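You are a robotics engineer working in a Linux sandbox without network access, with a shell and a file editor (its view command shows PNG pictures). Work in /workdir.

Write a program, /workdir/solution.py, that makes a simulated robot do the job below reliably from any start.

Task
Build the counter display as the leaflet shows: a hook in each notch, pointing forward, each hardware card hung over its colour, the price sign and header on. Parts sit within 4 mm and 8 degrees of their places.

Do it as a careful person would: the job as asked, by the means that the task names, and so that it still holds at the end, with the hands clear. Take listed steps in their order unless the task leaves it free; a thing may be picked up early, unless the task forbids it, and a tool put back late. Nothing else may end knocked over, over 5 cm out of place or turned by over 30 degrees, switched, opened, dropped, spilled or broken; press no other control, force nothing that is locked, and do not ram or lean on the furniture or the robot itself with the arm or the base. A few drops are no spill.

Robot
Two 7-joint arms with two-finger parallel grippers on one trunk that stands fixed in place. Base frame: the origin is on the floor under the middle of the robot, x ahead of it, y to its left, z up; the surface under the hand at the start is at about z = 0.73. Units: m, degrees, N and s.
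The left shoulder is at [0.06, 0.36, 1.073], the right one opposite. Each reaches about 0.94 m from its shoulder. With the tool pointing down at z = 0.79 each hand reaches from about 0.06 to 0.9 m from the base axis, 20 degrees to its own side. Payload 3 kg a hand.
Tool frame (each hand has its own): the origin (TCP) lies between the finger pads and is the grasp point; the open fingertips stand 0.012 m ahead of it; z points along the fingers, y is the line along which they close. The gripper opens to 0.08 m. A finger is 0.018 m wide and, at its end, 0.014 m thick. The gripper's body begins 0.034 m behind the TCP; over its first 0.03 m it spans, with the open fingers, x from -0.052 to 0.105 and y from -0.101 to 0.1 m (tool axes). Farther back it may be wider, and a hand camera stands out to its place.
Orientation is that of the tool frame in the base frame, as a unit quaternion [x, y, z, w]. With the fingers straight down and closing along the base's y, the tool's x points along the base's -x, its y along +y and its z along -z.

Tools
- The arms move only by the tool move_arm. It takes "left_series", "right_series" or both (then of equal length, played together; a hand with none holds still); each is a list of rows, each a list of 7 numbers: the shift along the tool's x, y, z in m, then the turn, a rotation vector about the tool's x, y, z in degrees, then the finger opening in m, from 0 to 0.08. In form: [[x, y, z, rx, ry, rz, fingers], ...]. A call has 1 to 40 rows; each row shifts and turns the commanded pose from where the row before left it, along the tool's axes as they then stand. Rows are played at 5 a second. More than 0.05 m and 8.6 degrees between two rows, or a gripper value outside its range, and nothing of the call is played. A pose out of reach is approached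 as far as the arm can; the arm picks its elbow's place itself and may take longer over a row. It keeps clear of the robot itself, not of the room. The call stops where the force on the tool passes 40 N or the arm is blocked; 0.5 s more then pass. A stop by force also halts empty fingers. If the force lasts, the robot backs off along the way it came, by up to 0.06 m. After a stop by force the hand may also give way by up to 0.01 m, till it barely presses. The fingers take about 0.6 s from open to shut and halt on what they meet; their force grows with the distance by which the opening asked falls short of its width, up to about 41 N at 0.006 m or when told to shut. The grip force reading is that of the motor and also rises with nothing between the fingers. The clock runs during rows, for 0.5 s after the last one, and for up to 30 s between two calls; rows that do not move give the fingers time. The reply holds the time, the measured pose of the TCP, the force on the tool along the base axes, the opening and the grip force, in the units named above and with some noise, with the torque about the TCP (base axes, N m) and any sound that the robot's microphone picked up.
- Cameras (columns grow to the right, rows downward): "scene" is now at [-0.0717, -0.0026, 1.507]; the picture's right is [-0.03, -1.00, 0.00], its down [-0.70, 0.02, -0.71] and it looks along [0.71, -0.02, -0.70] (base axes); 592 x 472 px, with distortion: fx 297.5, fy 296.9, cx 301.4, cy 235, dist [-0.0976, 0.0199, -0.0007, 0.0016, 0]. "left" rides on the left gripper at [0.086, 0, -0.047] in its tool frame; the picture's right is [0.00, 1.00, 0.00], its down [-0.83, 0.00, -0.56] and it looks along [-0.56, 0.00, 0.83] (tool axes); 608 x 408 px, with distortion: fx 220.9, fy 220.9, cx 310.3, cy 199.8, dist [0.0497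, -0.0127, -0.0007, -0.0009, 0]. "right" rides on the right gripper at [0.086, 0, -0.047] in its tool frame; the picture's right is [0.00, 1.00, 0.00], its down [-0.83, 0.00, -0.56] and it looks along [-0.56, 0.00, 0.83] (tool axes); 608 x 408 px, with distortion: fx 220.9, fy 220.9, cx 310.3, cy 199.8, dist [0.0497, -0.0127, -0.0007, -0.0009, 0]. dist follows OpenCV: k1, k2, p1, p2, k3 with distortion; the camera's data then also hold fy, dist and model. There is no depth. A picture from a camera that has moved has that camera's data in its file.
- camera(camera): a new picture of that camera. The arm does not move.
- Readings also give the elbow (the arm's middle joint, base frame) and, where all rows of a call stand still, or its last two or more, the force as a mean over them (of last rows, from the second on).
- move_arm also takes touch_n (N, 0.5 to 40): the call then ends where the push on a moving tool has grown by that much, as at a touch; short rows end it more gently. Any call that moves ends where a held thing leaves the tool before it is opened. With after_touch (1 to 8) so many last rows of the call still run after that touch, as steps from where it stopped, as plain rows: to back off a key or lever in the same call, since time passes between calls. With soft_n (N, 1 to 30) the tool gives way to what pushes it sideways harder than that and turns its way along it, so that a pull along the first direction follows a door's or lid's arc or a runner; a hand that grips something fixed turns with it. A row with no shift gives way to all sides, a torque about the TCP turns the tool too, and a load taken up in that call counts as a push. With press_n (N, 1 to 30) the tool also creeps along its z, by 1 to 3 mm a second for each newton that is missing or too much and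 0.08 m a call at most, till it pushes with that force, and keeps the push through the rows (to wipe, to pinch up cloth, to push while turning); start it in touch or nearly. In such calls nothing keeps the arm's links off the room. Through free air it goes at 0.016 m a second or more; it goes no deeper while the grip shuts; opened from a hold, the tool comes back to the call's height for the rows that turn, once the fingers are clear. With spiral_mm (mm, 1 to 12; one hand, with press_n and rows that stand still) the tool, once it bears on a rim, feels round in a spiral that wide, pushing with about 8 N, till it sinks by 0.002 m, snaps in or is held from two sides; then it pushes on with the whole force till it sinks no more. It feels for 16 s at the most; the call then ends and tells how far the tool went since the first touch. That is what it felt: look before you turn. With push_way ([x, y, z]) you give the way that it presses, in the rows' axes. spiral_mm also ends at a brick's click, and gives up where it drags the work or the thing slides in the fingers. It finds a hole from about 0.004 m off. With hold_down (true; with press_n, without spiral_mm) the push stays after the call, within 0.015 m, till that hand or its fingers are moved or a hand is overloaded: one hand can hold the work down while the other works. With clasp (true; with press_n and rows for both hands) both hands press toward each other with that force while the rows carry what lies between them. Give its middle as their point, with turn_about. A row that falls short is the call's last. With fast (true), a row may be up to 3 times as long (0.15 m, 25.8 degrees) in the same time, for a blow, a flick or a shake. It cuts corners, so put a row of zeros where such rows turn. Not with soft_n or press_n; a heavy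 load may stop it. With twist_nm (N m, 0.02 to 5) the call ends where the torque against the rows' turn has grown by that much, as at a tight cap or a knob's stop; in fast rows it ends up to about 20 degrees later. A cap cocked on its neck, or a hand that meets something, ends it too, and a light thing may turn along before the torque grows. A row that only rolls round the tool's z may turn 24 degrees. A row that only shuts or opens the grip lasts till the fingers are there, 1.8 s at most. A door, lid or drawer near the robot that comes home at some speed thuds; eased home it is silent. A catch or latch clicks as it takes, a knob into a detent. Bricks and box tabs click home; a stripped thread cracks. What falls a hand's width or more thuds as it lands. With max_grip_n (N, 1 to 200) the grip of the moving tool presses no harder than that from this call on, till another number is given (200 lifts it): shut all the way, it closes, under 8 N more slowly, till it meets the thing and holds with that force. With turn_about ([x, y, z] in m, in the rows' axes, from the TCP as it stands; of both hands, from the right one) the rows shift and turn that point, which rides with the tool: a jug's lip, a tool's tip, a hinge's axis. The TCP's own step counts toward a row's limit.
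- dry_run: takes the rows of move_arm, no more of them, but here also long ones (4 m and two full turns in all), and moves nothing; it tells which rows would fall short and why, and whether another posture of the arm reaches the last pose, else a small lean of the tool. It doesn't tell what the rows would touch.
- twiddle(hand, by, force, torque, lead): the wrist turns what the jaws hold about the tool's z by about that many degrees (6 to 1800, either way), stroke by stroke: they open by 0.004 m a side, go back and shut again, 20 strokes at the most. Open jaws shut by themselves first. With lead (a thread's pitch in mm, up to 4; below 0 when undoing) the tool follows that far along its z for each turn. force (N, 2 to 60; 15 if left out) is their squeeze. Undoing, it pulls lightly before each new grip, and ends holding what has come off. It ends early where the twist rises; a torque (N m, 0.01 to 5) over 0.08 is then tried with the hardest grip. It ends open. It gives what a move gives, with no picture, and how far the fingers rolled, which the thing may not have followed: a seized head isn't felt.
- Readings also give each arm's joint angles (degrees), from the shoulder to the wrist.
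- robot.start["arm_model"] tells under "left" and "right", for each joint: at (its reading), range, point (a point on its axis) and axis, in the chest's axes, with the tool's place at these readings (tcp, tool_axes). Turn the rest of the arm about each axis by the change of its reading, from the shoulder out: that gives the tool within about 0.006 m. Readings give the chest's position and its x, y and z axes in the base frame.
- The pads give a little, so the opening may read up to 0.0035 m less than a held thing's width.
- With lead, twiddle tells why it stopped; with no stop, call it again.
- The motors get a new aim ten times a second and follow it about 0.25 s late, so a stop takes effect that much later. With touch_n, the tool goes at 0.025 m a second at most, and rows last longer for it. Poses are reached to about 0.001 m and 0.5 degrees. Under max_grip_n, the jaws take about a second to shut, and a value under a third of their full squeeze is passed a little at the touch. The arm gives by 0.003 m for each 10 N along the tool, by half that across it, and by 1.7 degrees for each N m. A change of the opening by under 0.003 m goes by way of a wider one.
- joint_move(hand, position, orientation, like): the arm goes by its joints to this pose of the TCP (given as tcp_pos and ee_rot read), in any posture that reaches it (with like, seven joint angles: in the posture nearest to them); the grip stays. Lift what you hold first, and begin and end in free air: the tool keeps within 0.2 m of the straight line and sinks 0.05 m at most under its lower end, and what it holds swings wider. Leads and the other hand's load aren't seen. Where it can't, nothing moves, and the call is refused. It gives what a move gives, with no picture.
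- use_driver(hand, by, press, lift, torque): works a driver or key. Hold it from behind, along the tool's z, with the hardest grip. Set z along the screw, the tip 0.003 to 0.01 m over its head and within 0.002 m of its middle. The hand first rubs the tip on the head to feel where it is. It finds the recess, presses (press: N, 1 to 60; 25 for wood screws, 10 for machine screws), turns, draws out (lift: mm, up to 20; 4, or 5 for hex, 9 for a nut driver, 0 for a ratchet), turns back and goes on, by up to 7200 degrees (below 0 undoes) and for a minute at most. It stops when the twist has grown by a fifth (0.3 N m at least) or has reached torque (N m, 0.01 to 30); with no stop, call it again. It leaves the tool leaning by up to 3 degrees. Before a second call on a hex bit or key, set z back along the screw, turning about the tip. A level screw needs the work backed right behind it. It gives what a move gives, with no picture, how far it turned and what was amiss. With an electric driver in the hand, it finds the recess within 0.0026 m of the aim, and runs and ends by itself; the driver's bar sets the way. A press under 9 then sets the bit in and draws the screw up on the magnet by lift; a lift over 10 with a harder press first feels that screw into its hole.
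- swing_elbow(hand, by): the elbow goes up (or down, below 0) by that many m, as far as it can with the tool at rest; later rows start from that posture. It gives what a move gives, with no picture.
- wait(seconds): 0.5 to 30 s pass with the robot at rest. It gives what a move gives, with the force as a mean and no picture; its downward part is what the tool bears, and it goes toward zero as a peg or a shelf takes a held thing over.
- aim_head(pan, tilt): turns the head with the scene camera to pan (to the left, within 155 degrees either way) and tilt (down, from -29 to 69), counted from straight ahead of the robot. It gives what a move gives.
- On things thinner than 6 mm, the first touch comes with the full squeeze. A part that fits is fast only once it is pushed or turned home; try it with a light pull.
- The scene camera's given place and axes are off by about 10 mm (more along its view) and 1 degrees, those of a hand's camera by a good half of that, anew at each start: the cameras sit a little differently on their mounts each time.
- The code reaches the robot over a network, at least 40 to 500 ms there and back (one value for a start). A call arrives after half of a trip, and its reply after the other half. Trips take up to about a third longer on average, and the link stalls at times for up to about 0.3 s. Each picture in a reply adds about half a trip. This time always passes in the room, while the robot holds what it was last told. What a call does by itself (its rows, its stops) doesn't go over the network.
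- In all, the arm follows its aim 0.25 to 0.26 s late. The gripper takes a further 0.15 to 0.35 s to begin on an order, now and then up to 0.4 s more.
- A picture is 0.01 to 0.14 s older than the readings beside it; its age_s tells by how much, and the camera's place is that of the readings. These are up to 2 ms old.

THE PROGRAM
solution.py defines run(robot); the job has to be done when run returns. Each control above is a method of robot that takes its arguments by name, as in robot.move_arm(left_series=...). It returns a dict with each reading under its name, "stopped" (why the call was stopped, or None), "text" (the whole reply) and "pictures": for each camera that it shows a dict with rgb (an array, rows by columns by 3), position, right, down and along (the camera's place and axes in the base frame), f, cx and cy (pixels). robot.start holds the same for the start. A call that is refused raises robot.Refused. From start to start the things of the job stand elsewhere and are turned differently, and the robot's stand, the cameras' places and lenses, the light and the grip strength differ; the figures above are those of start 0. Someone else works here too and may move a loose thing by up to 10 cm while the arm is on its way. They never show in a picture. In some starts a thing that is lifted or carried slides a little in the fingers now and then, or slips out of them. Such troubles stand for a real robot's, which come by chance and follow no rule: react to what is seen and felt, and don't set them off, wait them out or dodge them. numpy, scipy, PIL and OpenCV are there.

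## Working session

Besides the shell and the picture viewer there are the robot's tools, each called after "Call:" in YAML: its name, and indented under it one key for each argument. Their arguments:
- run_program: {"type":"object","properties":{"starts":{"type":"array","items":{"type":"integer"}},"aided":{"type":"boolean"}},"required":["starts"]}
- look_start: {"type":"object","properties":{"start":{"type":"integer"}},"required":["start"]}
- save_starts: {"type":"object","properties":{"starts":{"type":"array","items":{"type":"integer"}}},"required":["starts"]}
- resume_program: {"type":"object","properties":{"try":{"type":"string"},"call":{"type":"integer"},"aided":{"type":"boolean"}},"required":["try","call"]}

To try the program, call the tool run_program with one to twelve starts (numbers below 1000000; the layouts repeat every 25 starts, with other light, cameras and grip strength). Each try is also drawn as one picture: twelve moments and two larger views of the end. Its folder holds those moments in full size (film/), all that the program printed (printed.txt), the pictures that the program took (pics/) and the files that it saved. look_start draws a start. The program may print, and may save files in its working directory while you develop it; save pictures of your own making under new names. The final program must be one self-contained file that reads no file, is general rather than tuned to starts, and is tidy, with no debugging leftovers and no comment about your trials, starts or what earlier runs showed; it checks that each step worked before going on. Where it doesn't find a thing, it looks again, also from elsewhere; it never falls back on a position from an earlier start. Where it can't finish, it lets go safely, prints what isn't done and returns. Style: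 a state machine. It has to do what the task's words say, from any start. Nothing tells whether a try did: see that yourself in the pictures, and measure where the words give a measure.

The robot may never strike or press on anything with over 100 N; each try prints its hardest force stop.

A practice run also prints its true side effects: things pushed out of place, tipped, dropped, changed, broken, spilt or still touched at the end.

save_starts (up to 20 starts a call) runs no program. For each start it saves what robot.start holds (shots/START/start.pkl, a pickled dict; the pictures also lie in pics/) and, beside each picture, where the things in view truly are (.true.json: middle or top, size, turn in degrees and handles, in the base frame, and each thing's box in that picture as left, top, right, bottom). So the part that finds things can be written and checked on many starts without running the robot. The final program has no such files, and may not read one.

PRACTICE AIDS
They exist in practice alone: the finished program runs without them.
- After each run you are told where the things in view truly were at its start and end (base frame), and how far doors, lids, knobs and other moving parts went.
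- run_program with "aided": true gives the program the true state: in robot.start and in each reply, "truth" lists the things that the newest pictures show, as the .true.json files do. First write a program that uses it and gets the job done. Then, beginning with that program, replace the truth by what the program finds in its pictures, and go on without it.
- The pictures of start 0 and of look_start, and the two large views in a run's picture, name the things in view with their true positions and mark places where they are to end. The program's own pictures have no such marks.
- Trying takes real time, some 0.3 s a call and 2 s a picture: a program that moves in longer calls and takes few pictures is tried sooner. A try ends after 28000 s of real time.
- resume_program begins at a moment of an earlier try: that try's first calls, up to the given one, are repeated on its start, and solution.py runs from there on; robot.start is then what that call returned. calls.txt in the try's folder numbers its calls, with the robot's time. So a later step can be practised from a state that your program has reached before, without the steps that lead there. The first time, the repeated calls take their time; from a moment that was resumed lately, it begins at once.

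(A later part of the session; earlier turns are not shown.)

```bash
cd /workdir && cat src/i_eyes.py src/g_arm.py
```

```text
# ---------------------------------------------------------------- looking

# Where the left camera stands, what it looks at (mm, in the board's frame) and where its picture's down points.
HIGH_VIEWS = [((-250, 400, 310), (-90, 380, 0), X), ((-30, 330, 300), (20, 100, 0), -Y), ((110, 400, 330), (110, 380, 0), -X),
              ((90, 130, 330), (70, 100, 0), -X), ((-150, 80, 330), (-120, 80, 0), -X), ((-170, 200, 300), (50, 150, 0), X),
              ((-50, 20, 300), (0, 220, 0), Y)]
CLOSE_VIEWS = [((30, 130, 170), (55, 20, 16), -Y), ((30, 20, 190), (55, 20, 16), -X), ((-20, -40, 160), (55, 40, 16), X + Y)]
SIGHT_WAYS = np.array([(turn(Z, round_about) @ turn(Y, -up))[:3, 0]
                       for up in (5, 20, 35, 50, 65, 80) for round_about in range(0, 360, 20)])
SIGHT_FRAMES = np.array([[frame(0, -way, np.cross(way, Z)) @ turn(Z, roll) for roll in range(0, 360, 45)] for way in SIGHT_WAYS])


class Eyes:
    """Takes pictures and keeps the world in step with them; `views` holds those since a part was last moved."""

    def __init__(self, rig):
        self.rig, self.world, self.views = rig, rig.world, []
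        pictures = rig.readings["pictures"]
        self.lenses = {camera: Lens(picture) for camera, picture in pictures.items()}
        self.mounts = {arm: inv(arm.pose) @ given_pose(pictures[arm.side]) for arm in rig.arms}
        self.random = np.random.default_rng(0)

    def picture(self, camera, blockers):
        view = View(self.rig.robot.camera(camera=camera)["pictures"][camera], self.lenses[camera], blockers)
        view.weigh_colours(self.world.drawn())
        return view

    def shoot(self, arm):
        view = self.picture(arm.side, finger_boxes(arm.width).carried(arm.pose) + arm.other.body())
        self.views = self.views[-19:] + [view]
        return view

    def glance(self, arm):
        """Fresh views: from a working arm, whose readings or load set the frame, and from the other one if that is watching."""
        self.views = []
        self.shoot(arm).play = 1.5 if arm.load else 0.1
        if not arm.other.parked_now():
            self.shoot(arm.other).play = 4

    def point(self, arm, cameras, shunned=Boxes()):
        """Bring a hand's camera to the first of these poses that the arm can get to; tells whether there was one."""
        tools = cameras @ inv(self.mounts[arm])
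        tools = tools[np.isfinite(arm.chain.ease(tools))]
        obstacles = self.world.obstacles() + arm.other.body() + shunned
        batches = (some[arm.hand().gaps(some, obstacles, 0.03) > 0.018][:24] for some in np.array_split(tools, 1 + len(tools) // 50))
        reached = (arm.reach(some[:, None], obstacles) for some in batches if len(some))
        for posture in itertools.islice((q for postures, costs in reached for q in postures[costs < 2.5][:2, 0]), 4):
            way = arm.route(posture)
            if way is not None:
                arm.follow(way)
                return True
        return False

    def tour(self, stops, scatter=0.0):
        """Take a picture with each hand from each of the stops, or from as near to it as there is room."""
        for arm in self.rig.arms:
            mirror = np.array([1, arm.outward[1], 1])
            for eye, target, down in stops:
                eye, target = apply(self.world.board, np.array([eye, target]) * mirror / 1000)
                eye += scatter * self.random.uniform(-1, 1, 3) * (1, 1, 0)
                home = unit((arm.chain.shoulder - eye) * (1, 1, 0))
                shifts = sorted((rise * Z + pull * home for rise in np.arange(0, 0.1, 0.015) for pull in np.arange(0, 0.2, 0.02)),
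                                key=np.linalg.norm)
                if self.point(arm, np.array([frame(eye + v, target - eye - v, np.cross(down * mirror, target - eye - v))
                                             for v in shifts])):
                    self.shoot(arm)
            arm.park()

    def vantages(self, arm, points, distance, screens, across):
        """Camera poses and their merits, the best first: from where the points are in sight and have not been seen yet.

        `across` is a line along which a look would tell most, if there is one."""
        middle = points.mean(0)
        earlier = [view.eye - middle for view in self.views if view.project(middle)[1]]
        novelty = [min([angle(way, other) for other in earlier if np.linalg.norm(other) < 1.6 * distance] + [50]) / 50
                   for way in SIGHT_WAYS]
        in_sight = [1 - screens.hide(points, middle + distance * way).mean() for way in SIGHT_WAYS]
        merits = 3 * np.array(in_sight) + 1.5 * np.array(novelty) + 0.5 * SIGHT_WAYS[:, 2] + np.abs(SIGHT_WAYS @ across)
        further = np.array([1, 1.25, 1.55])[:, None, None]
        cameras = (SIGHT_FRAMES @ np.array([shift(z=-distance * factor) for factor in further.ravel()])[:, None, None])
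        cameras = moved(cameras.reshape(-1, 4, 4), middle)
        tools = cameras @ inv(self.mounts[arm])
        merits = (np.broadcast_to(merits[:, None] - 1.5 * further, (3, *SIGHT_FRAMES.shape[:2])).ravel() + arm.chain.ease(tools)
                  + 0.15 * np.einsum("nij,ij->n", tools[:, :3, :3], arm.pose[:3, :3])
                  - np.linalg.norm(tools[:, :3, 3] - arm.pose[:3, 3], axis=1))
        order = np.argsort(-merits)[:900]
        return cameras[order], merits[order]

    def look_at(self, points, distance, part=None, busy=None):
        """Take one more picture of the points, which may lie on a part; a busy arm stays where it is meanwhile."""
        screens = (self.world.drawn(part) + (busy.body() if busy else Boxes())).grown(-0.002)
        options = [(arm, *self.vantages(arm, points, distance, screens, 0 * Z)) for arm in self.rig.arms if arm is not busy]
        for arm, cameras, _ in sorted(options, key=lambda option: -option[2][0]):
            if not busy:
                arm.other.park()
            if self.point(arm, cameras, busy.body().grown(0.02) if busy else Boxes()):
                self.shoot(arm)
                break

    def look_at_part(self, part, busy=None):
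        self.look_at(part.marks(), 0.12 + 0.4 * np.ptp(part.shape.corners), part, busy)

    def watch(self, arm, site, room):
        """Bring the other hand's camera to where it sees the held part and its site, but keeps out of the room."""
        part = arm.load
        screens = (self.world.drawn(part) + arm.body()).grown(-0.002)
        cameras, _ = self.vantages(arm.other, np.vstack([part.marks(), part.marks(site.pose)]),
                                   0.15 + 0.3 * np.ptp(part.shape.corners), screens, arm.pose[:3, 1])
        self.point(arm.other, cameras, room.grown(0.015))

    def find_board(self):
        """Find the plinth roughly: with the head's camera, turned this way and that, or else with a hand's."""
        level = TABLE_HEIGHT - BOARD.low[2] + (PLINTH_TOP + 1) / 1000
        for pan, tilt in ((0, 45), (0, 35), (20, 45), (-20, 45), (0, 58)):
            self.rig.ask("aim_head", pan=pan, tilt=tilt)
            found = find_patches(self.picture("scene", Boxes()), level)
            if found:
                return found[0]
        for arm, ahead in itertools.product(self.rig.arms, (0.75, 0.6, 0.9)):
            eye, target = np.array([0.45, 0, 1.15]) + 0.1 * arm.outward, np.array([ahead, 0, level])
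            arm.other.park()
            found = self.point(arm, frame(eye, target - eye, -Y)[None]) and find_patches(self.shoot(arm), level)
            if found:
                return found[0]
        raise Trouble("the plinth is nowhere to be seen")

    def calibrate(self, roughly):
        """Find where the board lies and how the hands' cameras sit, from the plinth in all the views."""
        if roughly:
            level = apply(self.world.board, Z * (PLINTH_TOP + 1) / 1000)[2]
            sightings = [(view, *patch) for view in self.views for found in [find_patches(view, level)] if found for patch in found[1]]
            if min(sum(view.lens is self.lenses[arm.side] for view, _, _ in sightings) for arm in self.rig.arms) < 8:
                self.world.board = None
                raise Trouble("the hands' cameras see too little of the plinth")
            self.world.board = align_patches(self.world.board, sightings)
        plinth = Guess(PLINTH, self.world.board, spread_of(5, (0.01, 0.01, 1)))
        adjust([plinth], self.views, self.world.shown(), lenses=[self.lenses[arm.side] for arm in self.rig.arms])
        self.world.board = self.world.plinth = plinth.pose
        for view in self.views:
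            view.weigh_colours(self.world.drawn())

    def first_survey(self, scatter):
        """Find the board, the leaflet and the parts, and how the cameras sit."""
        if self.world.board is None:
            self.world.board = self.find_board()
        self.views = []
        self.tour(HIGH_VIEWS, scatter)
        self.calibrate(roughly=True)
        self.world.leaflet.pose = Finder(self.world, self.world.leaflet, self.views).leaflet().pose
        doubtful = self.seek_lost()
        self.tour(CLOSE_VIEWS)
        self.calibrate(roughly=False)
        for part in self.world.known(self.world.leaflet):
            self.confirm(part)
        for part in doubtful:
            self.inspect(part)
        self.world.take_stock()

    def survey(self, scatter):
        """Look over the whole table again."""
        self.views = []
        self.tour(HIGH_VIEWS, scatter)
        self.update(self.world.known(self.world.leaflet))

    def look_around(self, point):
        """Look at the surroundings of a point, and at the board below it, from three sides."""
        self.views = []
        below = np.r_[point[:2], self.world.board[2, 3] + 0.01]
        ring = np.array([below + 0.07 * turn(Z, degrees)[:3, 0] for degrees in range(0, 360, 30)] + 4 * [point])
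        for _ in range(3):
            self.look_at(ring, 0.22)
        self.update([part for part in self.world.known(self.world.leaflet) if part.solid.distance(ring).min() < 0.06])

    def update(self, parts):
        """Check those of the parts that the views show, and seek all that are lost."""
        shown = [part for part in parts if not self.world.bears(part) and Finder(self.world, part, self.views).shows()]
        unsure = [part for part in shown if not self.confirm(part)]
        doubtful = self.seek_lost()
        for part in unsure:
            self.locate(part)
        for part in doubtful:
            self.inspect(part)
        self.world.take_stock()

    def confirm(self, part, *other_poses, least=0.0):
        """Whether the views bear out that the part is about where it is thought to be; if so, its pose is refined."""
        finder = Finder(self.world, part, self.views)
        guess = finder.follow(*other_poses)
        if not guess:
            return False
        doubt = guess.doubt(part.shape.corners)
        has_moved = np.linalg.norm(part.marks(guess.pose) - part.marks(), axis=1).max() > 0.003 + doubt
        if finder.trust(guess) < (1 if has_moved else least):
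            return False
        if has_moved or doubt < 0.0015:
            part.pose = guess.pose
        return True

    def locate(self, part, *other_poses, busy=None):
        """Make sure where a part is: in doubt with more looks, and then by a search. It is lost if that fails."""
        for least in (0.3, 0.1):
            if self.confirm(part, *other_poses, least=least):
                return
            self.look_at_part(part, busy)
        if not self.confirm(part, *other_poses):
            self.search(part)

    def search(self, part):
        """Seek a part all over the views; tells how far the find is to be trusted."""
        finder = Finder(self.world, part, self.views)
        seats = [self.world.rest(place) for place in self.world.places
                 if place.takes(part) and place.carried() and place.part in (None, part)]
        guess = finder.search([T for T in (part.pose, part.last_seen) if T is not None][:1] + seats + finder.seeds(10))
        if guess:
            part.pose = guess.pose
        else:
            self.world.lose(part)
        return finder.trust(guess)

    def seek_lost(self):
        """Seek the lost parts; gives the finds that are in doubt."""
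        return [part for part in self.world.parts if part.pose is None and 0 < self.search(part) < 1]

    def inspect(self, part):
        """Have a closer look at a part, from two sides, and fit it afresh."""
        for _ in range(2):
            self.look_at_part(part)
        self.search(part)

    def follow_droop(self, place):
        """Note how far the hook in a place has drooped under the weight of the cards."""
        hook, fits = place.part, []
        for degrees in (0, -2.5, 2.5, 5):
            guess = Guess(hook.shape, place.found @ turn(Y, -degrees), spread_of(1.2, 1), place.found)
            adjust([guess], self.views, self.world.shown(hook))
            fits.append((guess.edge_support - 20 * bool(degrees), guess.first))
        place.found = max(fits, key=lambda fit: fit[0])[1]

    def gauge(self, place, guesses):
        """Fit the plinth, what carries a place and these guesses (by part) to the views, and the views to each other."""
        for support in place.supports:
            if support.kind is HOOK:
                self.follow_droop(support)
            spread = spread_of(1.2, 1.5 if support.kind is HOOK else 0.3)
            guesses = {**guesses, support.part: Guess(support.part.shape, support.found, spread)}
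        plinth = Guess(PLINTH, self.world.board, spread_of((1.2, 1.2, 0.8), 0.15), self.world.board @ place.home)
        self.views = adjust([plinth, *guesses.values()], self.views, self.world.shown(*guesses))
        self.world.plinth = plinth.pose
        for part, guess in guesses.items():
            part.pose = guess.pose

    def check_hold(self, arm, place=None):
        """Measure how the held part sits in the fingers, and where a place is; tells how far the part has slid."""
        part, before = arm.load, arm.load.pose
        self.glance(arm)
        if place:
            self.gauge(place, {})
        finder = Finder(self.world, part, self.views)
        guess = finder.in_hand(arm.pose, arm.grip)
        has_slid = not within(part.miss(guess.pose), 0.0015, 2.5)
        if has_slid and finder.trust(guess) > (0.5 if len(self.views) == 1 else -0.3):
            part.pose = guess.pose
        if place:
            self.gauge(place, {part: pinched(part.shape, part.pose, arm.pose, arm.grip, 1)})
        arm.hold(part, arm.grip, inv(part.pose) @ arm.pose)
        return part.miss(before)

    def sits_well(self, part, place, strictly):
        """Whether the views show a part in its place; strictly, with some of the tolerance to spare."""
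        if part.miss(self.world.rest(place))[0] > 0.012:
            return False
        self.gauge(place, {part: Finder(self.world, part, []).loosely(part.pose, 1)})
        rest = self.world.rest(place)
        if not strictly:
            return within(part.miss(rest), *TOLERANCE)
        sideways = abs(apply(inv(rest), part.middle)[1])
        return within(part.miss(rest), *np.multiply(TOLERANCE, 0.75)) and (part.kind is not POST or sideways < 0.0015)


# ---------------------------------------------------------------- moving the arms

class Rig:
    """The robot with its latest readings."""

    def __init__(self, robot, world):
        self.robot, self.world, self.readings = robot, world, robot.start
        self.arms = [Arm(self, "left"), Arm(self, "right")]
        self.arms[0].other, self.arms[1].other = self.arms[::-1]

    def ask(self, control, **arguments):
        """Run one control and tell why it stopped early, if it did."""
        try:
            self.readings = getattr(self.robot, control)(**arguments)
        except self.robot.Refused as refusal:
            raise Trouble(f"{control} was refused: {refusal}") from None
        return self.readings["stopped"]


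class Arm:
    """One arm. `aim` is the commanded pose; `load` is the part that it holds, and `grip` tells how."""

    def __init__(self, rig, side):
        self.rig, self.world, self.side, self.other = rig, rig.world, side, None
        start = rig.readings
        self.chain = Chain(start["arm_model"][side], pose(start["chest position"], np.array(start["chest axes"]).T))
        self.outward = -self.chain.inward * Y
        self.aim, self.opening = self.pose, float(np.clip(self.width, 0, 0.08))
        self.load = self.grip = None
        parked = frame(self.chain.shoulder + (0.36, 0, -0.02) + 0.12 * self.outward, -Z, -X)
        self.parked = self.chain.solve(parked, self.chain.seeds(parked[None])[0, :1], 100)[0][0]

    def reading(self, name):
        return self.rig.readings[f"{self.side}_{name}"]

    @property
    def pose(self):
        return pose(self.reading("tcp_pos"), Rotation.from_quat(self.reading("ee_rot")).as_matrix())

    @property
    def posture(self):
        return np.radians(self.reading("joint angles"))

    @property
    def width(self):
        return self.reading("grip_width")

    @property
    def force(self):
        return np.array(self.reading("ft_force"))

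    def hand(self):
        """The hand and what it holds, in the tool frame."""
        if self.load is None:
            return hand_boxes(self.width)
        return hand_boxes(self.width) + self.load.shape.solid.carried(inv(self.grip.poses[0]))

    def links(self, posture=None):
        centres = self.chain.balls((self.posture if posture is None else posture)[None])[0]
        return Boxes([pose(c) for c in centres], np.outer(self.chain.ball_radii, np.ones(3)) * 0.9, Paint.ROBOT)

    def body(self):
        return self.links() + hand_boxes(self.width).carried(self.pose)

    def link_room(self, Q, obstacles):
        centres = self.chain.balls(Q)
        return (obstacles.distance(centres.reshape(-1, 3)).reshape(len(Q), -1) - self.chain.ball_radii).min(1)

    def room(self, Q, obstacles):
        """Least gap between the arm, with its load, and the obstacles in each posture."""
        return np.minimum(self.link_room(Q, obstacles), self.hand().gaps(self.chain.tool(Q), obstacles, 0.04))

    def reach(self, paths, obstacles, start=None):
        """For each path of tool poses, the best postures to follow it with and their cost (infinite if none)."""
        if start is None:
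            seeds = self.chain.seeds(paths[:, 0])
            seeds = np.concatenate([seeds, np.tile(self.posture, (len(paths), 1, 1))], 1)
        else:
            seeds = np.tile(start, (len(paths), 1, 1))
        count = seeds.shape[1]
        Q = np.repeat(seeds.reshape(-1, 1, 7), paths.shape[1], 1)
        cost = np.zeros(len(Q))
        live = np.arange(len(Q))
        for k in range(paths.shape[1]):
            if not len(live):
                break
            before = Q[live, max(k - 1, 0)]
            Q[live, k], good = self.chain.solve(paths[live // count, k], before)
            if k or start is not None:
                good &= np.abs(Q[live, k] - before).max(1) < np.radians(50)
            room = self.link_room(Q[live, k], obstacles)
            cost[live] = np.maximum(cost[live], self.chain.strain(Q[live, k]) + np.maximum(0.03 - room, 0) * 30)
            live = live[good & (room > 0.006)]
        cost = np.where(np.isin(np.arange(len(Q)), live), cost, np.inf) + 0.1 * np.abs(Q[:, 0] - self.posture).max(1)
        best = cost.reshape(-1, count).argmin(1) + count * np.arange(len(paths))
        return Q[best], cost[best]

    def vias(self, posture):
        """Postures some way up, back or to the side from this one."""
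        T = self.chain.tool(posture[None])[0]
        home = unit((self.chain.shoulder - T[:3, 3]) * (1, 1, 0))
        offsets = [rise * Z + pull * home + side * np.cross(Z, home)
                   for rise, pull in ((0.06, 0), (0.12, 0), (0.12, 0.05), (0.2, 0.02), (0.2, 0.12), (0.03, 0.12), (0.3, 0.2))
                   for side in (0, -0.07, 0.07)] + [-0.08 * T[:3, 2], 0.06 * (Z - T[:3, 2])]
        postures, good = self.chain.solve(np.array([moved(T, offset) for offset in offsets]), np.tile(posture, (len(offsets), 1)))
        return postures[good]

    def route(self, goal):
        """Postures that lead to the goal with room to spare, if there are any."""
        if np.abs(goal - self.posture).max() < np.radians(0.3):
            return []
        obstacles = self.world.obstacles(self.load) + self.other.body()
        ends = np.array([self.posture, goal])
        end_points, end_room = self.chain.tool(ends)[:, :3, 3], self.room(ends, obstacles)
        middle = ends.mean(0) * (1, 0, 1, 0, 1, 1, 1) + np.radians([[0, a, 0, b, 0, 0, 0] for a, b in ((0, 100), (15, 85))])
        nodes = np.vstack([ends, *map(self.vias, ends), middle, self.parked])
        lengths = np.abs(nodes[:, None] - nodes) @ (0.8, 0.8, 0.5, 0.6, 0.3, 0.3, 0.2)

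        def toll(a, b):
            """Nothing for a stretch with ample room, more for a tight one; less room will do near the ends."""
            Q = np.linspace(nodes[a], nodes[b], 3 + int(lengths[a, b] / 0.015))
            away = np.linalg.norm(self.chain.tool(Q)[:, None, :3, 3] - end_points, axis=2)
            room, least = self.room(Q, obstacles), np.minimum(0.7 * end_room, end_room - 0.001)
            return next((cost for cost, growth, ample in ((0, 0.2, 0.03), (0.5, 0.04, 0.014))
                         if (room > np.minimum((least + growth * away).min(1), ample)).all()), np.inf)

        costs, tried = lengths + 0.3, set()
        while True:
            total, onward = dijkstra(costs, indices=1, return_predecessors=True)
            if np.isinf(total[0]):
                return None
            way = [0]
            while way[-1] != 1:
                way.append(onward[way[-1]])
            untried = [(a, b) for a, b in zip(way, way[1:]) if {(a, b), (b, a)}.isdisjoint(tried)]
            if not untried:
                return nodes[way[1:]]
            a, b = min(untried, key=min)
            tried.add((a, b))
            costs[[a, b], [b, a]] += toll(a, b)

    def follow(self, way):
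        """Go through the postures; with a load in short stretches, as the robot may pick a way of its own for long ones."""
        for posture in way:
            poses = self.chain.tool(np.linspace(self.posture, posture, 9))
            turning = sum(gap(a, b)[1] for a, b in zip(poses, poses[1:])) if self.load else 0
            for stop in np.linspace(self.posture, posture, 2 + int(turning / 65))[1:]:
                self.swing(stop)

    def travel(self, goal):
        """Go to a posture by the joints, round all that is known to stand in the way."""
        way = self.route(goal)
        if way is None:
            raise Trouble(f"the {self.side} arm finds no free way")
        self.follow(way)

    def swing(self, posture):
        """Move straight by the joints; where the robot will not, go by halves and in the end by rows."""
        start = self.posture
        poses = self.chain.tool(np.linspace(start, posture, 9))
        points, target = poses[:, :3, 3], poses[-1]
        bulge = np.linalg.norm(points - np.linspace(points[0], points[-1], 9), axis=1).max()
        try:
            if bulge > 0.15 or points[:, 2].min() < points[[0, -1], 2].min() - 0.035:
                raise Trouble("the way bends too much for one move")
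            stopped = self.rig.ask("joint_move", hand=self.side, position=target[:3, 3].tolist(),
                                   orientation=Rotation.from_matrix(target[:3, :3]).as_quat().tolist(),
                                   like=np.degrees(posture).tolist())
        except Trouble:
            if np.abs(posture - start).max() > np.radians(30):
                self.swing((start + posture) / 2)
                return self.swing(posture)
            stopped = self.glide(*poses[2::2])
        else:
            self.arrive(target, stopped)
        if stopped or gap(self.pose, target)[0] > 0.01:
            raise Trouble(f"the {self.side} arm was stopped on its way: {stopped}")

    def parked_now(self):
        return np.abs(self.parked - self.posture).max() < np.radians(8)

    def park(self):
        if not self.parked_now():
            self.travel(self.parked)

    def arrive(self, target, stopped):
        """Keep track of the commanded pose and of the load after a move."""
        distance, degrees = gap(self.pose, target)
        self.aim = self.pose if stopped or distance > 0.004 or degrees > 2 else target
        if self.load is not None:
            self.load.pose = self.pose @ inv(self.grip.poses[0])
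            if self.width < 0.4 * self.grip.widths[0]:
                lost, self.load = self.load, None
                self.world.lose(lost)
                raise Trouble(f"the {lost.name} has slipped out of the {self.side} hand")

    def glide(self, *targets, step=0.02, opening=None, **options):
        """Move the tool in straight lines through the targets; tells why it stopped early, if it did."""
        self.opening = self.opening if opening is None else float(min(opening, 0.08))
        poses = [self.aim]
        for target in targets:
            distance, degrees = gap(poses[-1], target)
            count = int(max(1, np.ceil(distance / step), np.ceil(degrees / 6)))
            poses += [between(poses[-1], target, (k + 1) / count) for k in range(count)]
        for first in range(0, len(poses) - 1, 40):
            stretch = poses[first:first + 41]
            steps = [untwist(inv(a) @ b) for a, b in zip(stretch, stretch[1:])]
            rows = [[*v[:3].tolist(), *np.degrees(v[3:]).tolist(), self.opening] for v in steps]
            stopped = self.rig.ask("move_arm", **{f"{self.side}_series": rows}, **options)
            self.arrive(stretch[-1], stopped)
            if stopped:
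                return stopped
        return None

    def settle(self, target, within=0.0003):
        """Take out what is left of the tool's lag behind a pose in free air."""
        for _ in range(3):
            distance, degrees = gap(self.pose, target)
            if distance < within and degrees < 0.25:
                break
            self.glide(self.aim @ inv(self.pose) @ target)

    def feel(self, *targets, step=0.004, force=5):
        """Move so that the tool truly passes through the targets, and end at a touch; tells whether it touched."""
        lag = self.aim @ inv(self.pose)
        return bool(self.glide(*[lag @ target for target in targets], step=step, touch_n=force))

    def fingers(self, opening):
        if abs(min(opening, 0.08) - self.opening) > 5e-4:
            self.glide(self.aim, opening=opening)

    def withdraw(self, distance):
        return distance > 0 and self.feel(self.pose @ shift(z=-distance), step=0.005, force=8)

    def hold(self, part, grip, tool):
        """Note that the fingers hold a part, with the tool at this pose in its frame."""
        self.load, part.pose = part, self.pose @ inv(tool)
        self.grip = grip.but(poses=tool[None], spans=grip.widths)

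    def release(self):
        self.load = None
        self.fingers(self.grip.widths[0] + 2 * FINGER_SPARE)
```

```bash
cd /workdir && sed -n 250,349p src/f_z_find.py; sed -n 1,22p src/e_view.py
```

```text
        for T in [T] + (self.spun(T, sights, 8) if self.part.kind is HOOK else self.variants(T)):
            own = [(sight, sight.exposed(self.shape, T)) for sight, _ in sights]
            T = self.climb(self.loosely(T, 2, 0.01), own, 5)
            fits.append((self.rate(T[None], own, 2000)[0], T))
        fits.sort(key=lambda fit: -fit[0])
        best = self.improve(best, [T for _, T in fits[:4]], sights)
        best = self.improve(best, [self.lowered(self.straightened(T)) for T in (best.pose, *[T for _, T in fits[:2]])], sights)
        for hop in range(20):
            trust = self.trust(best) if self.supported(best.pose, 0.006) else -1
            if hop >= 3 and trust > 1.3 or hop >= 6 and trust < -0.5:
                break
            start = self.loosely(best.pose, 2 + hop % 3 * 1.5, 0.01)
            T = start.changed(start.spread * self.random.standard_normal(6))
            best = self.improve(best, [self.lowered(T) if hop % 2 else T], sights)
        rivals = sorted((T for T in self.variants(best.pose) if self.supported(T, 0.008)), key=lambda T: -self.gain(T, sights)[0])
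        return self.levelled(self.improve(best, rivals[:3], sights), sights)

    def levelled(self, guess, sights):
        """The fit with the part set straight on the ground, unless the edges speak against that."""
        T = self.straightened(guess.pose)
        depth = self.world.sunk(self.shape, T[None])[0]
        if gap(T, guess.pose)[1] > 12 or abs(depth) > 0.005:
            return guess
        level = Guess(self.shape, moved(T, Z * depth), spread_of((3, 3, 0.4), (0.1, 0.1, 5)))
        return level if self.polish(level, sights).edge_support > 0.95 * guess.edge_support else guess

    def search(self, seeds):
        """The most trustworthy fit that can be reached from any of the seeds, if there is one."""
        rough = []
        for T in seeds:
            sights = self.best_sights(T)
            if sights:
                T = self.spun(T, sights, 1)[0] if self.part.kind is HOOK else T
                T = self.climb(self.loosely(T, 4, 0.06), [(sight, sight.exposed(self.shape, T)) for sight, _ in sights], 8)
                guess = self.polish(self.loosely(T, 4), sights)
                if guess.gain > 0 and self.supported(guess.pose, 0.012):
                    rough.append((guess.merit / guess.area, guess.pose, sights))
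        fits = []
        for _, T, sights in sorted(rough, key=lambda found: -found[0])[:4]:
            guess = self.fit(T, sights)
            if self.trust(guess) > 0 and guess.area > 200 and self.supported(guess.pose, 0.006):
                fits.append(guess)
                if self.trust(guess) > 1:
                    break
        return max(fits, key=self.trust, default=None)

    def shows(self):
        """Whether the views show enough of where the part is thought to be to tell if it is there."""
        T = self.part.pose
        for sight, exposed in self.best_sights(T, 1):
            facing = ((apply(inv(T), sight.view.eye) - self.shape.skin) * self.shape.normals).sum(1) > 0
            local = apply(inv(sight.view.camera) @ T, self.shape.skin[exposed]).T
            return (sight.gains(local, self.shape.paints[exposed])[1].sum() > 0.45 * facing.sum()
                    and sight.score(self.shape, T[None], exposed, 300)[1][0] > 250)
        return False

    def follow(self, *other_poses):
        """The best fit near the part's pose or near the other poses at which it may be."""
        sights = self.best_sights(self.part.pose)
        if not sights:
            return None
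        best = max((self.polish(self.loosely(T, 1.5), sights) for T in (self.part.pose, *other_poses)),
                   key=lambda guess: guess.merit)
        if self.trust(best) < 1:
            starts = [self.climb(self.loosely(self.part.pose, mm, 0.01), sights, 6) for mm in (2, 4)]
            starts += [self.lowered(T) for T in (*starts, self.straightened(self.part.pose))]
            other = self.improve(best, starts, sights)
            best = other if self.trust(other) > self.trust(best) + 0.3 else best
        return self.levelled(best, sights)

    def in_hand(self, tool, grip):
        """The best fit between the pads of a tool; the part is taken to have slid in them only if that fits far better."""
        near = functools.partial(pinched, self.shape, tool=tool, grip=grip)
        sights = [(sight, np.arange(len(self.shape.skin))) for sight in self.sights]
        best = unmoved = self.polish(near(self.part.pose, mm=1), sights)
        poses = tool @ SLIDES @ inv(tool) @ self.part.pose
        poses = poses[np.argsort(-self.rate(poses, sights, 300))[:200]]
        starts = []
        for T in [self.part.pose, *poses[self.part.kind.pinch(inv(poses) @ tool, grip.widths[0])[1]]]:
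            if len(starts) < 5 and all(np.abs(apply(T, self.shape.corners) - apply(other, self.shape.corners)).max() > 0.004
                                       for other in starts):
                starts.append(T)
        for T in starts:
            T = self.climb(near(T, mm=2), [(sight, sight.exposed(self.shape, T)) for sight in self.sights], 5)
            guess = self.polish(near(self.polish(near(T, mm=2), sights).pose, mm=2), sights)
            best = max(best, guess, key=lambda guess: guess.merit)
        return best if self.trust(best) > max(self.trust(unmoved), -0.3) + 0.3 else unmoved

    def leaflet(self):
        """The leaflet leans back on the table behind the board."""
        feet = np.array([self.world.board @ shift(x, y, -0.004) @ turn(Z, degrees) for degrees in range(-12, 13, 4)
                         for x in np.arange(0.19, 0.3, 0.01) for y in np.arange(-0.2, 0.21, 0.015)])
        lean = turn(Y, LEAFLET_LEAN)
        sights = self.best_sights(feet[len(feet) // 2] @ lean, 10)
        gains = sum(sight.score(LEAFLET, feet @ lean, exposed, 300)[0] for sight, exposed in sights).reshape(7, -1)
        guesses = [Guess(LEAFLET, foot @ lean, spread_of((10, 10, 1), (0.1, 0.5, 3)), foot)
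                   for foot in feet.reshape(7, -1, 4, 4)[range(7), gains.argmax(1)]]
        for guess in guesses:
            adjust([guess], [sight.view for sight, _ in sights], self.others, (12, 10, 8, 6, 4, 3, 2, 1.5))
        return max(guesses, key=lambda guess: guess.edge_support)

# ---------------------------------------------------------------- pictures and edge fitting

# Each paint as it looks in shade and in full light, with the light made neutral.
PALETTE = {Paint.BOARD: ((121, 99, 65), (148, 125, 88)), Paint.TABLE: ((70, 81, 70), (82, 102, 94)),
           Paint.TEAL: ((29, 38, 34), (44, 61, 63)), Paint.ORANGE: ((45, 12, 3), (120, 50, 20)),
           Paint.BROWN: ((54, 34, 17), (84, 59, 36)), Paint.WHITE: ((137, 127, 105), (189, 187, 171)),
           Paint.BLACK: ((20, 17, 14), (34, 33, 32)), Paint.STEEL: ((96, 81, 63), (136, 123, 107)),
           Paint.RED: ((154, 24, 20), (142, 52, 50)), Paint.YELLOW: ((201, 169, 26), (190, 167, 60)),
           Paint.BLUE: ((33, 70, 150), (56, 86, 148)), Paint.GREEN: ((38, 102, 48), (60, 110, 70)),
           Paint.DIGITS: ((105, 40, 32), (150, 112, 98))}
NEAR = 0.17


def colour_features(rgb):
    """Brightness, red against green and yellow against blue, all as logarithms."""
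    return np.log(np.float32(rgb) + 6) @ np.float32([[1 / 3, 1, 0.5], [1 / 3, -1, 0.5], [1 / 3, 0, -1]])


def colour_model(paint):
    """Middle of a paint's colours and the matrix that scales their scatter to one."""
    if paint is Paint.ANY:
```

```bash
cd /workdir && cat src/h_plan.py
```

```text
# ---------------------------------------------------------------- choosing grips and stations

SPOTS = np.array([shift(x, y) @ turn(Z, degrees) for x in np.arange(-0.15, 0.05, 0.015)
                  for y in np.arange(-0.4, 0.41, 0.025) for degrees in range(0, 360, 30)])


class Site:
    """Where a part is taken from or brought to; `way` lists the offsets by which it leaves that pose."""

    def __init__(self, T, way=(0.05 * Z,), place=None):
        self.pose, self.way, self.place = T, np.array(way, float), place

    def paths(self, grips):
        """Tool poses for each grip: drawn back, at the part, then along its way out."""
        at = self.pose @ grips
        return np.stack([at @ shift(z=-STANDOFF), at] + [moved(at, offset) for offset in self.way], 1)


def sites_at(world, place):
    """The sites of a place, one for each way round that its part fits."""
    seat = world.seat(place) @ shift(z=place.drop)
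    return [Site(seat @ twin, (place.way - place.drop * Z) @ seat[:3, :3].T, place) for twin in place.kind.twins]


def site_of(world, part):
    """A part's present site: it leaves upward, unless it is a card that hangs on a hook."""
    place = world.hanger(part)
    if not place:
        return Site(part.pose)
    seat, hole = world.seat(place), HOLE_Z / 1000 * Z
    way = apply(seat, place.way + hole) - apply(part.pose, hole)
    return Site(part.pose, [offset for offset in way if offset @ seat[:3, 0] < 0.002] or way[-1:])


class Leg:
    """One transfer by one arm: its grip, its destination and its postures there."""

    def __init__(self, part, arm, grip, destination, postures, score):
        self.part, self.arm, self.grip = part, arm, grip
        self.destination, self.postures, self.score = destination, postures, score


def families(grips):
    """A number for each way of facing the part and place along it."""
    keys = np.c_[np.round(grips.takes[:, :3, :3].reshape(-1, 9) * 20), np.round(grips.points / 0.03)]
    return np.unique(keys + 0.0, axis=0, return_inverse=True)[1].ravel()


def distinct(grips, scores, most):
    """Indices of the best grips, with only one of each family."""
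    order = np.argsort(-scores)[:np.isfinite(scores).sum()]
    return order[np.sort(np.unique(families(grips.only(order)), return_index=True)[1])][:most] if len(order) else order


class Planner:
    """Finds a grip that suits both ends of a transfer, if need be with the part set down between."""

    def __init__(self, rig, part, things=None):
        self.rig, self.world, self.part, self.kind = rig, rig.world, part, part.kind
        self.ground, self.things = self.world.ground(), self.world.things(part) if things is None else things
        self.obstacles = self.ground + self.things
        self.sources = functools.cache(self.sources)

    def rate(self, arm, grips, site):
        """How well each grip suits a site, before the arm's postures are known."""
        scores = arm.chain.ease(site.paths(grips.poses)).min(1)
        if site.place:
            scores[~grips.firm] = -np.inf
        live = np.flatnonzero(np.isfinite(scores))
        clear = grips.only(live).gaps(site.pose, self.ground, 0.002) > GRAZE
        scores[live[~clear]] = -np.inf
        live = live[clear]
        room = grips.only(live).gaps(site.pose, self.things, 0.005)
        for offset, share in itertools.product(site.way, (0.3, 0.65, 1)):
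            room = np.minimum(room, grips.only(live).gaps(moved(site.pose, share * offset), self.things, 0.005, 0))
        scores[live] += np.where(room > GRAZE, (room - 0.005) * 100, -np.inf)
        return scores

    def feasible(self, arm, grips, scores, site):
        """Indices of the rated grips that the arm has postures for, and their scores less the cost of these."""
        chosen = distinct(grips, scores, 60)
        if not len(chosen):
            return chosen, np.zeros(0)
        family = families(grips)
        costs = np.full(family.max() + 1, np.inf)
        costs[family[chosen]] = arm.reach(site.paths(grips.poses[chosen]), self.obstacles)[1]
        scores = scores - costs[family]
        return np.flatnonzero(np.isfinite(scores)), scores[np.isfinite(scores)]

    def askew(self):
        """Grips at a finer choice of leans, with the open fingers askew to the part, which may turn into line as they shut."""
        T, solid, grips = self.part.pose, self.kind.shape.solid, self.kind.grips
        grips = grips.only((np.abs((T @ grips.poses)[:, 2, 1]) < 0.7) & ((T @ grips.poses)[:, 2, 2] < 0.1))
        found = grips.only([])
        for pitch, upright, degrees in itertools.product((0, -5, 5), (True, False), (0, -11, 11, -22, 22, -33, 33, -42, 42)):
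            if not degrees and not upright:
                continue
            poses = grips.turned(grips.poses[:, :3, 1], pitch) @ grips.poses
            axes = T[2, :3] if upright else unit(np.cross(T[2, :3], poses[:, :3, 1]))
            skew = grips.but(poses=poses, takes=grips.turned(axes, degrees) @ poses, margins=grips.margins * 0.4,
                             merits=grips.merits - 1 - abs(degrees) / 20, firm=grips.firm & False)
            skew = skew.only(np.isfinite([arm.chain.ease(T @ skew.takes) for arm in self.rig.arms]).any(0))
            skew = skew.only(skew.taking().gaps(T, self.obstacles, 0.002, 0) > 0)
            for width in np.unique(skew.widths):
                these = skew.only(skew.widths == width)
                for pad in (0, 4):
                    these = these.only(finger_boxes(width - 0.005).only([pad]).gaps(these.takes, solid, 0.001) < -0.002)
                turned = T @ these.takes @ inv(these.poses)
                these = these.only((solid.gaps(turned, self.things, 0.001) > -0.002)
                                   & (self.world.sunk(self.kind.shape, turned) < 0.007))
                for span in np.arange(width + 0.002, 0.073, 0.004):
                    these = these.but(spans=np.full(len(these), span))
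                    clear = hand_boxes(span + 0.003, STANDOFF, 0.004).gaps(these.takes, solid, 0.001) > 0
                    found, these = found + these.only(clear), these.only(~clear)
        return found

    def pinned(self, things):
        """Whether one of the things lies on the part or hangs on its rod."""
        if self.world.hanger(self.part):
            return False
        solid = self.part.shape.solid
        poses = np.array([moved(self.part.pose, rise * Z) for rise in np.linspace(0, 0.05, 25)])
        gaps = solid.gaps(poses, things, 0.001)
        return gaps.min() < min(gaps[0], 0) - 0.0025 or solid.only(solid.paints == Paint.STEEL).gaps(poses[:1], things, 0)[0] < -0.007

    def sources(self, askew=False):
        """For each arm that holds the part or can take it: its grips and their scores."""
        for arm in self.rig.arms:
            if arm.load is self.part:
                return [(arm, arm.grip, np.zeros(1))]
        site, found = site_of(self.world, self.part), []
        if self.pinned(self.things):
            return []
        grips = self.askew() if askew else self.kind.grips
        misses = sum(np.abs(grips.takes[:, :3, :3] - miss[:3, :3]).max((1, 2)) < 0.3 for miss in self.part.misses)
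        merits = np.where(misses < 3, grips.merits - 1.5 * misses, -np.inf)
        for arm in self.rig.arms:
            good, scores = self.feasible(arm, grips.taking(), self.rate(arm, grips.taking(), site) + merits, site)
            if len(good):
                found.append((arm, grips.only(good), scores))
        return found

    def any_sources(self):
        return self.sources(False) or self.sources(True)

    def endings(self, sites):
        """For each arm and each site, the grips with which it can bring the part there, and their scores."""
        grips, found = self.kind.grips, []
        for arm, site in itertools.product(self.rig.arms, sites):
            good, scores = self.feasible(arm, grips, self.rate(arm, grips, site) + grips.merits, site)
            if len(good):
                found.append((arm, grips.only(good), scores))
        return found

    def direct(self, sources, sites):
        """The best leg from the sources straight to one of the sites."""
        legs = []
        for (arm, grips, scores), site in itertools.product(sources, sites):
            scores = scores + self.rate(arm, grips, site)
            chosen = distinct(grips, scores, 12)
            if len(chosen):
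                bring, costs = arm.reach(site.paths(grips.poses[chosen]), self.obstacles)
                legs += [Leg(self.part, arm, grips.only([k]), site, postures, scores[k] - cost)
                         for k, postures, cost in zip(chosen, bring, costs) if np.isfinite(cost)]
        return max(legs, key=lambda leg: leg.score, default=None)

    def spots(self, shunned, rest):
        """Free places on the board to set the part down in one way, and their merits."""
        shape, board = self.kind.shape, self.world.board
        poses = SPOTS @ rest
        corners = poses[:, :2, :3] @ shape.corners.T + poses[:, :2, 3:]
        poses = board @ poses[(np.abs(corners).max(2) < BOARD.high[:2] - 0.006).all(1)]
        room = Boxes([pose(shape.middle)], [(shape.high - shape.low) / 2]).gaps(poses, self.things + shunned, 0.05)
        middles = poses[:, :3, :3] @ shape.middle + poses[:, :3, 3]
        merits = room * 15 - np.abs(middles[:, 1] - board[1, 3]) - np.linalg.norm(middles - self.part.middle, axis=1)
        return poses[room > 0.008], merits[room > 0.008]

    def promise(self, options, poses):
        """A quick guess at how well the best of the grips suits each pose; all these rest in the same way."""
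        best = np.full(len(poses), -np.inf)
        for arm, grips, scores in options if len(poses) else ():
            chosen = distinct(grips, np.where(grips.gaps(poses[0], self.ground, 0.002) > GRAZE, scores, -np.inf), 30)
            if len(chosen):
                best = np.maximum(best, (arm.chain.ease(poses[:, None] @ grips.poses[chosen]) + scores[chosen]).max(1))
        return best

    def by_stop(self, sources, endings, layings, stations, later, shunned):
        """A leg to a station, or to a spot on the board, from which one of the endings can take the part on.

        layings: pairs of a way to rest and the way in which the part is set down for it
        later: a planner for things as they will stand by then"""
        spots = [(poses, poses @ inv(rest) @ laid, merits)
                 for rest, laid in layings for poses, merits in [later.spots(self.things + shunned, rest)]]
        promise = np.concatenate([self.promise(sources, laid) + self.promise(endings, poses) for poses, laid, _ in spots])
        poses, laid, merits = map(np.concatenate, zip(*spots))
        order = np.argsort(-(merits + promise))[:np.isfinite(promise).sum()]
        order = order[np.unique(np.geomspace(1, len(order), 200).astype(int)) - 1] if len(order) else order
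        stops = [(site, site, 1) for site in stations] + [(Site(laid[k], [0.04 * Z]), Site(poses[k]), merits[k]) for k in order]
        found = []
        for end, start, merit in stops:
            suits = all(any(np.isfinite(planner.rate(arm, grips, site)).any() for arm, grips, _ in options)
                        for planner, options, site in ((later, endings, start), (self, sources, end)))
            first = suits and self.direct(sources, [end])
            second = first and later.direct(endings, [start])
            if second:
                first.score += second.score + merit
                found.append(first)
            if len(found) >= 8:
                break
        return max(found, key=lambda leg: leg.score, default=None)

    def aside(self, endings, stations=(), later=None, shunned=Boxes()):
        """A leg to a stop from which one of the endings can take the part on, or else any firm grip."""
        firm = self.kind.grips.only(self.kind.grips.firm)
        for takers, askew, layings in itertools.product((endings, [(arm, firm, firm.merits) for arm in self.rig.arms]), (False, True),
                                                        ([(rest, rest) for rest in self.kind.stable], self.kind.tipped)):
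            if takers and layings and self.sources(askew):
                leg = self.by_stop(self.sources(askew), takers, layings, stations, later or self, shunned)
                if leg:
                    return leg
        return None

    def onward(self, site):
        """A leg that brings the held part to the site; a spot on the board may be missed by a little in height."""
        sites = [site] if site.place else [Site(moved(site.pose, rise * Z), site.way) for rise in (0, 0.003, 0.006)]
        return next(filter(None, (self.direct(self.sources(), [site]) for site in sites)), None)

    def anywhere(self):
        """A leg that lays the held part on a free spot: in a stable way if the hand allows, or else tilted as it is now."""
        (arm, grip, _), = self.sources()
        stable = itertools.product((0, 0.003, 0.006, 0.012), self.kind.stable)
        for rise, rest in (*stable, *itertools.product((0, 0.01, 0.025), [self.kind.resting(self.part.pose[2, :3])])):
            poses, merits = self.spots(Boxes(), rest)
            poses = moved(poses, rise * Z)
            merits = merits + arm.chain.ease(poses @ grip.poses[0]) - [gap(T, self.part.pose)[1] / 100 for T in poses]
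            legs = (self.direct(self.sources(), [Site(T, [0.04 * Z])]) for T in poses[np.argsort(-merits)[:20]])
            leg = next(filter(None, legs), None)
            if leg:
                return leg
        return None

    def dragged(self):
        """A leg that only draws the part a little way toward the robot, with the shut fingertips pressed on it."""
        part, leans = self.part, list(itertools.product(range(0, 70, 10), range(0, 360, 20), range(0, 360, 90)))
        top = apply(part.pose, part.shape.corners)[:, 2].max()
        for degrees in (0, -30, 30, -60, 60, -90, 90):
            way = apply(turn(Z, degrees), -0.035 * self.world.board[:3, 0])
            if part.shape.solid.gaps(moved(part.pose, way + 0.003 * Z)[None], self.things, 0.001)[0] < 0:
                continue
            tip = inv(part.pose) @ shift(*(part.middle + 0.15 * way)[:2], top + 0.008)
            poses = np.array([tip @ turn(Z, heading) @ turn(Y, 180 - lean) @ turn(Z, roll) @ shift(z=-0.012)
                              for lean, heading, roll in leans])
            nought = np.zeros(len(poses))
            tips = Grips(poses=poses, widths=nought, takes=poses, spans=nought, merits=nought, points=0 * poses[:, :3, 3],
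                         firm=nought > 0, margins=nought + 0.015)
            leg = self.direct([(arm, tips, nought) for arm in self.rig.arms], [Site(part.pose, [way - 0.01 * Z])])
            if leg:
                return leg
        return None


class Strategy:
    """Decides which part to move next and where to: first those that the display would shut in, then the next in order.

    It answers with errands: a function that plans a leg from where the part is, and the leg that it gives now."""

    def __init__(self, rig):
        self.rig, self.world = rig, rig.world
        self.verdicts, self.slack = {}, 0.0

    def planner(self, part):
        """A planner for things as they stand; the hand may push loose parts aside by the slack."""
        loose = self.world.loose(part)
        small = [other for other in loose if other.kind in (HOOK, CARD)]
        return Planner(self.rig, part, sum((other.solid.grown(-self.slack) for other in small), self.world.things(part, *small)))

    def alone(self, part, filled=()):
        """A planner for the part with all loose parts gone and these places filled."""
        built = [place.kind.shape.solid.carried(self.world.board @ place.home).grown(0.003) for place in filled if not place.part]
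        return Planner(self.rig, part, sum(built, self.world.things(part, *self.world.loose())))

    def at_its_turn(self, part):
        places = self.world.places
        return self.alone(part, places[:max(k for k, place in enumerate(places) if place.takes(part))])

    def places_for(self, part):
        return [place for place in self.world.places if place.takes(part) and not place.part]

    def endangered(self, part):
        """Whether the part will be out of reach when its turn has come."""
        T, verdict = self.verdicts.get(part, (None, None))
        if T is None or part.miss(T)[0] > 0.003 or part.miss(T)[1] > 3:
            verdict = not self.at_its_turn(part).sources()
            self.verdicts[part] = part.pose, verdict
        return verdict

    def in_the_way(self, place, part):
        """The loose parts that lie where this one has to pass into the place."""
        poses = sites_at(self.world, place)[0].paths(np.eye(4)[None])[0, 1:]
        return [other for other in self.world.loose(part) if part.shape.solid.gaps(poses, other.solid, 0.002).min() < 0]

    def send(self, part, place):
        """The next leg on a part's way to a place, if need be by way of a like place or of the board."""
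        planner, sites = self.planner(part), sites_at(self.world, place)
        leg = planner.direct(planner.any_sources(), sites)
        endings = not leg and planner.any_sources() and planner.endings(sites)
        if endings:
            leg = planner.aside(endings, [site for other in self.places_for(part) if other is not place and part.kind is POST
                                          and not self.in_the_way(other, part) for site in sites_at(self.world, other)])
        return leg

    def clear(self, part, shunned=Boxes()):
        """The next leg on a part's way to a spot where it can be had at its turn."""
        planner, later = self.planner(part), self.at_its_turn(part)
        sites = [site for place in self.places_for(part)[:1] for site in sites_at(self.world, place)]
        return planner.any_sources() and planner.aside(later.endings(sites), (), later, shunned)

    def hindrances(self, part, T, options):
        """For a few of the grips on the part at T: the loose parts in the hand's way, and the room that it needs."""
        found = []
        for _, grips, scores in options:
            for k in distinct(grips, scores, 30):
                hand = hand_boxes(grips.spans[k] + 2 * FINGER_SPARE, STANDOFF, 0.005).carried(T @ grips.takes[k])
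                hand += hand.carried(shift(z=0.04))
                others = [other for other in self.world.loose(part) if hand.gaps(np.eye(4)[None], other.solid, 0.002)[0] < 0.001]
                found.append((len(others) - 0.1 * scores[k], others, hand))
        return [(others, hand) for _, others, hand in sorted(found, key=lambda option: option[0])]

    def unblock(self, part, hindrances, place, depth=2):
        """An errand that takes one of the hindrances out of the way; `place` is the one that is due."""
        tried = set()
        for others, hand in hindrances:
            for other in others:
                if other not in tried:
                    tried.add(other)
                    plans = [functools.partial(self.clear, other, hand.grown(0.01))]
                    if place.takes(other) and self.alone(part, [place]).any_sources():
                        plans.insert(0, functools.partial(self.send, other, place))
                    errand = first_of(plans) or depth and self.uncover(other, place, depth - 1)
                    if errand:
                        return errand
        return None

    def uncover(self, part, place, depth=2):
        """An errand that helps the hand to get at the part."""
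        planner = self.planner(part)
        lying_on = [other for other in self.world.loose(part) if planner.pinned(other.solid)]
        if lying_on:
            return self.unblock(part, [(lying_on, part.solid.grown(0.05))], place, depth)
        if not planner.any_sources():
            return self.unblock(part, self.hindrances(part, part.pose, self.alone(part).any_sources()), place, depth)
        return None

    def rescue(self, place):
        """An errand that gets a part away from where it would be out of reach later."""
        errands = (first_of([functools.partial(self.clear, part)]) or self.uncover(part, place)
                   for part in self.world.loose() if not place.takes(part) and self.endangered(part))
        return next(filter(None, errands), None)

    def fill(self, place):
        """An errand that brings a part nearer to the place."""
        later = self.world.places[self.world.places.index(place):]
        parts = self.world.loose() + [other.part for other in later if other.part and other.kind is POST]
        parts = [part for part in parts if place.takes(part)]
        for part in parts:
            intruders = [other for other in self.in_the_way(place, part) if other not in parts]
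            if intruders:
                return self.unblock(part, [(intruders, Boxes())], place)
        parts = [part for part in parts if not self.in_the_way(place, part)]
        errands = [first_of([functools.partial(self.send, part, place)]) for part in parts]
        if any(errands):
            return max(filter(None, errands), key=lambda errand: errand[1].score + 10 * (errand[1].destination.place is place))
        site = sites_at(self.world, place)[0]
        errands = (self.uncover(part, place)
                   or self.unblock(part, self.hindrances(part, site.pose, self.alone(part).endings([site])), place)
                   for part in parts)
        return next(filter(None, errands), None)

    def errand(self, place):
        """What to do next while this place is due."""
        for step in (self.rescue, self.fill):
            for self.slack in (0.0, 0.003, 0.007):
                errand = step(place)
                if errand:
                    return errand
        return None

    def last_resort(self, place):
        """A leg that drags a part for this place away from where it lies and no grip suits it."""
        legs = (self.planner(part).dragged() for part in self.world.loose()
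                if place.takes(part) and part.middle[2] < self.world.board[2, 3] + 0.04 and not self.planner(part).any_sources())
        return next(filter(None, legs), None)


def first_of(plans):
    """The first plan that yields a leg, and that leg."""
    for plan in plans:
        leg = plan()
        if leg:
            return plan, leg
    return None
```

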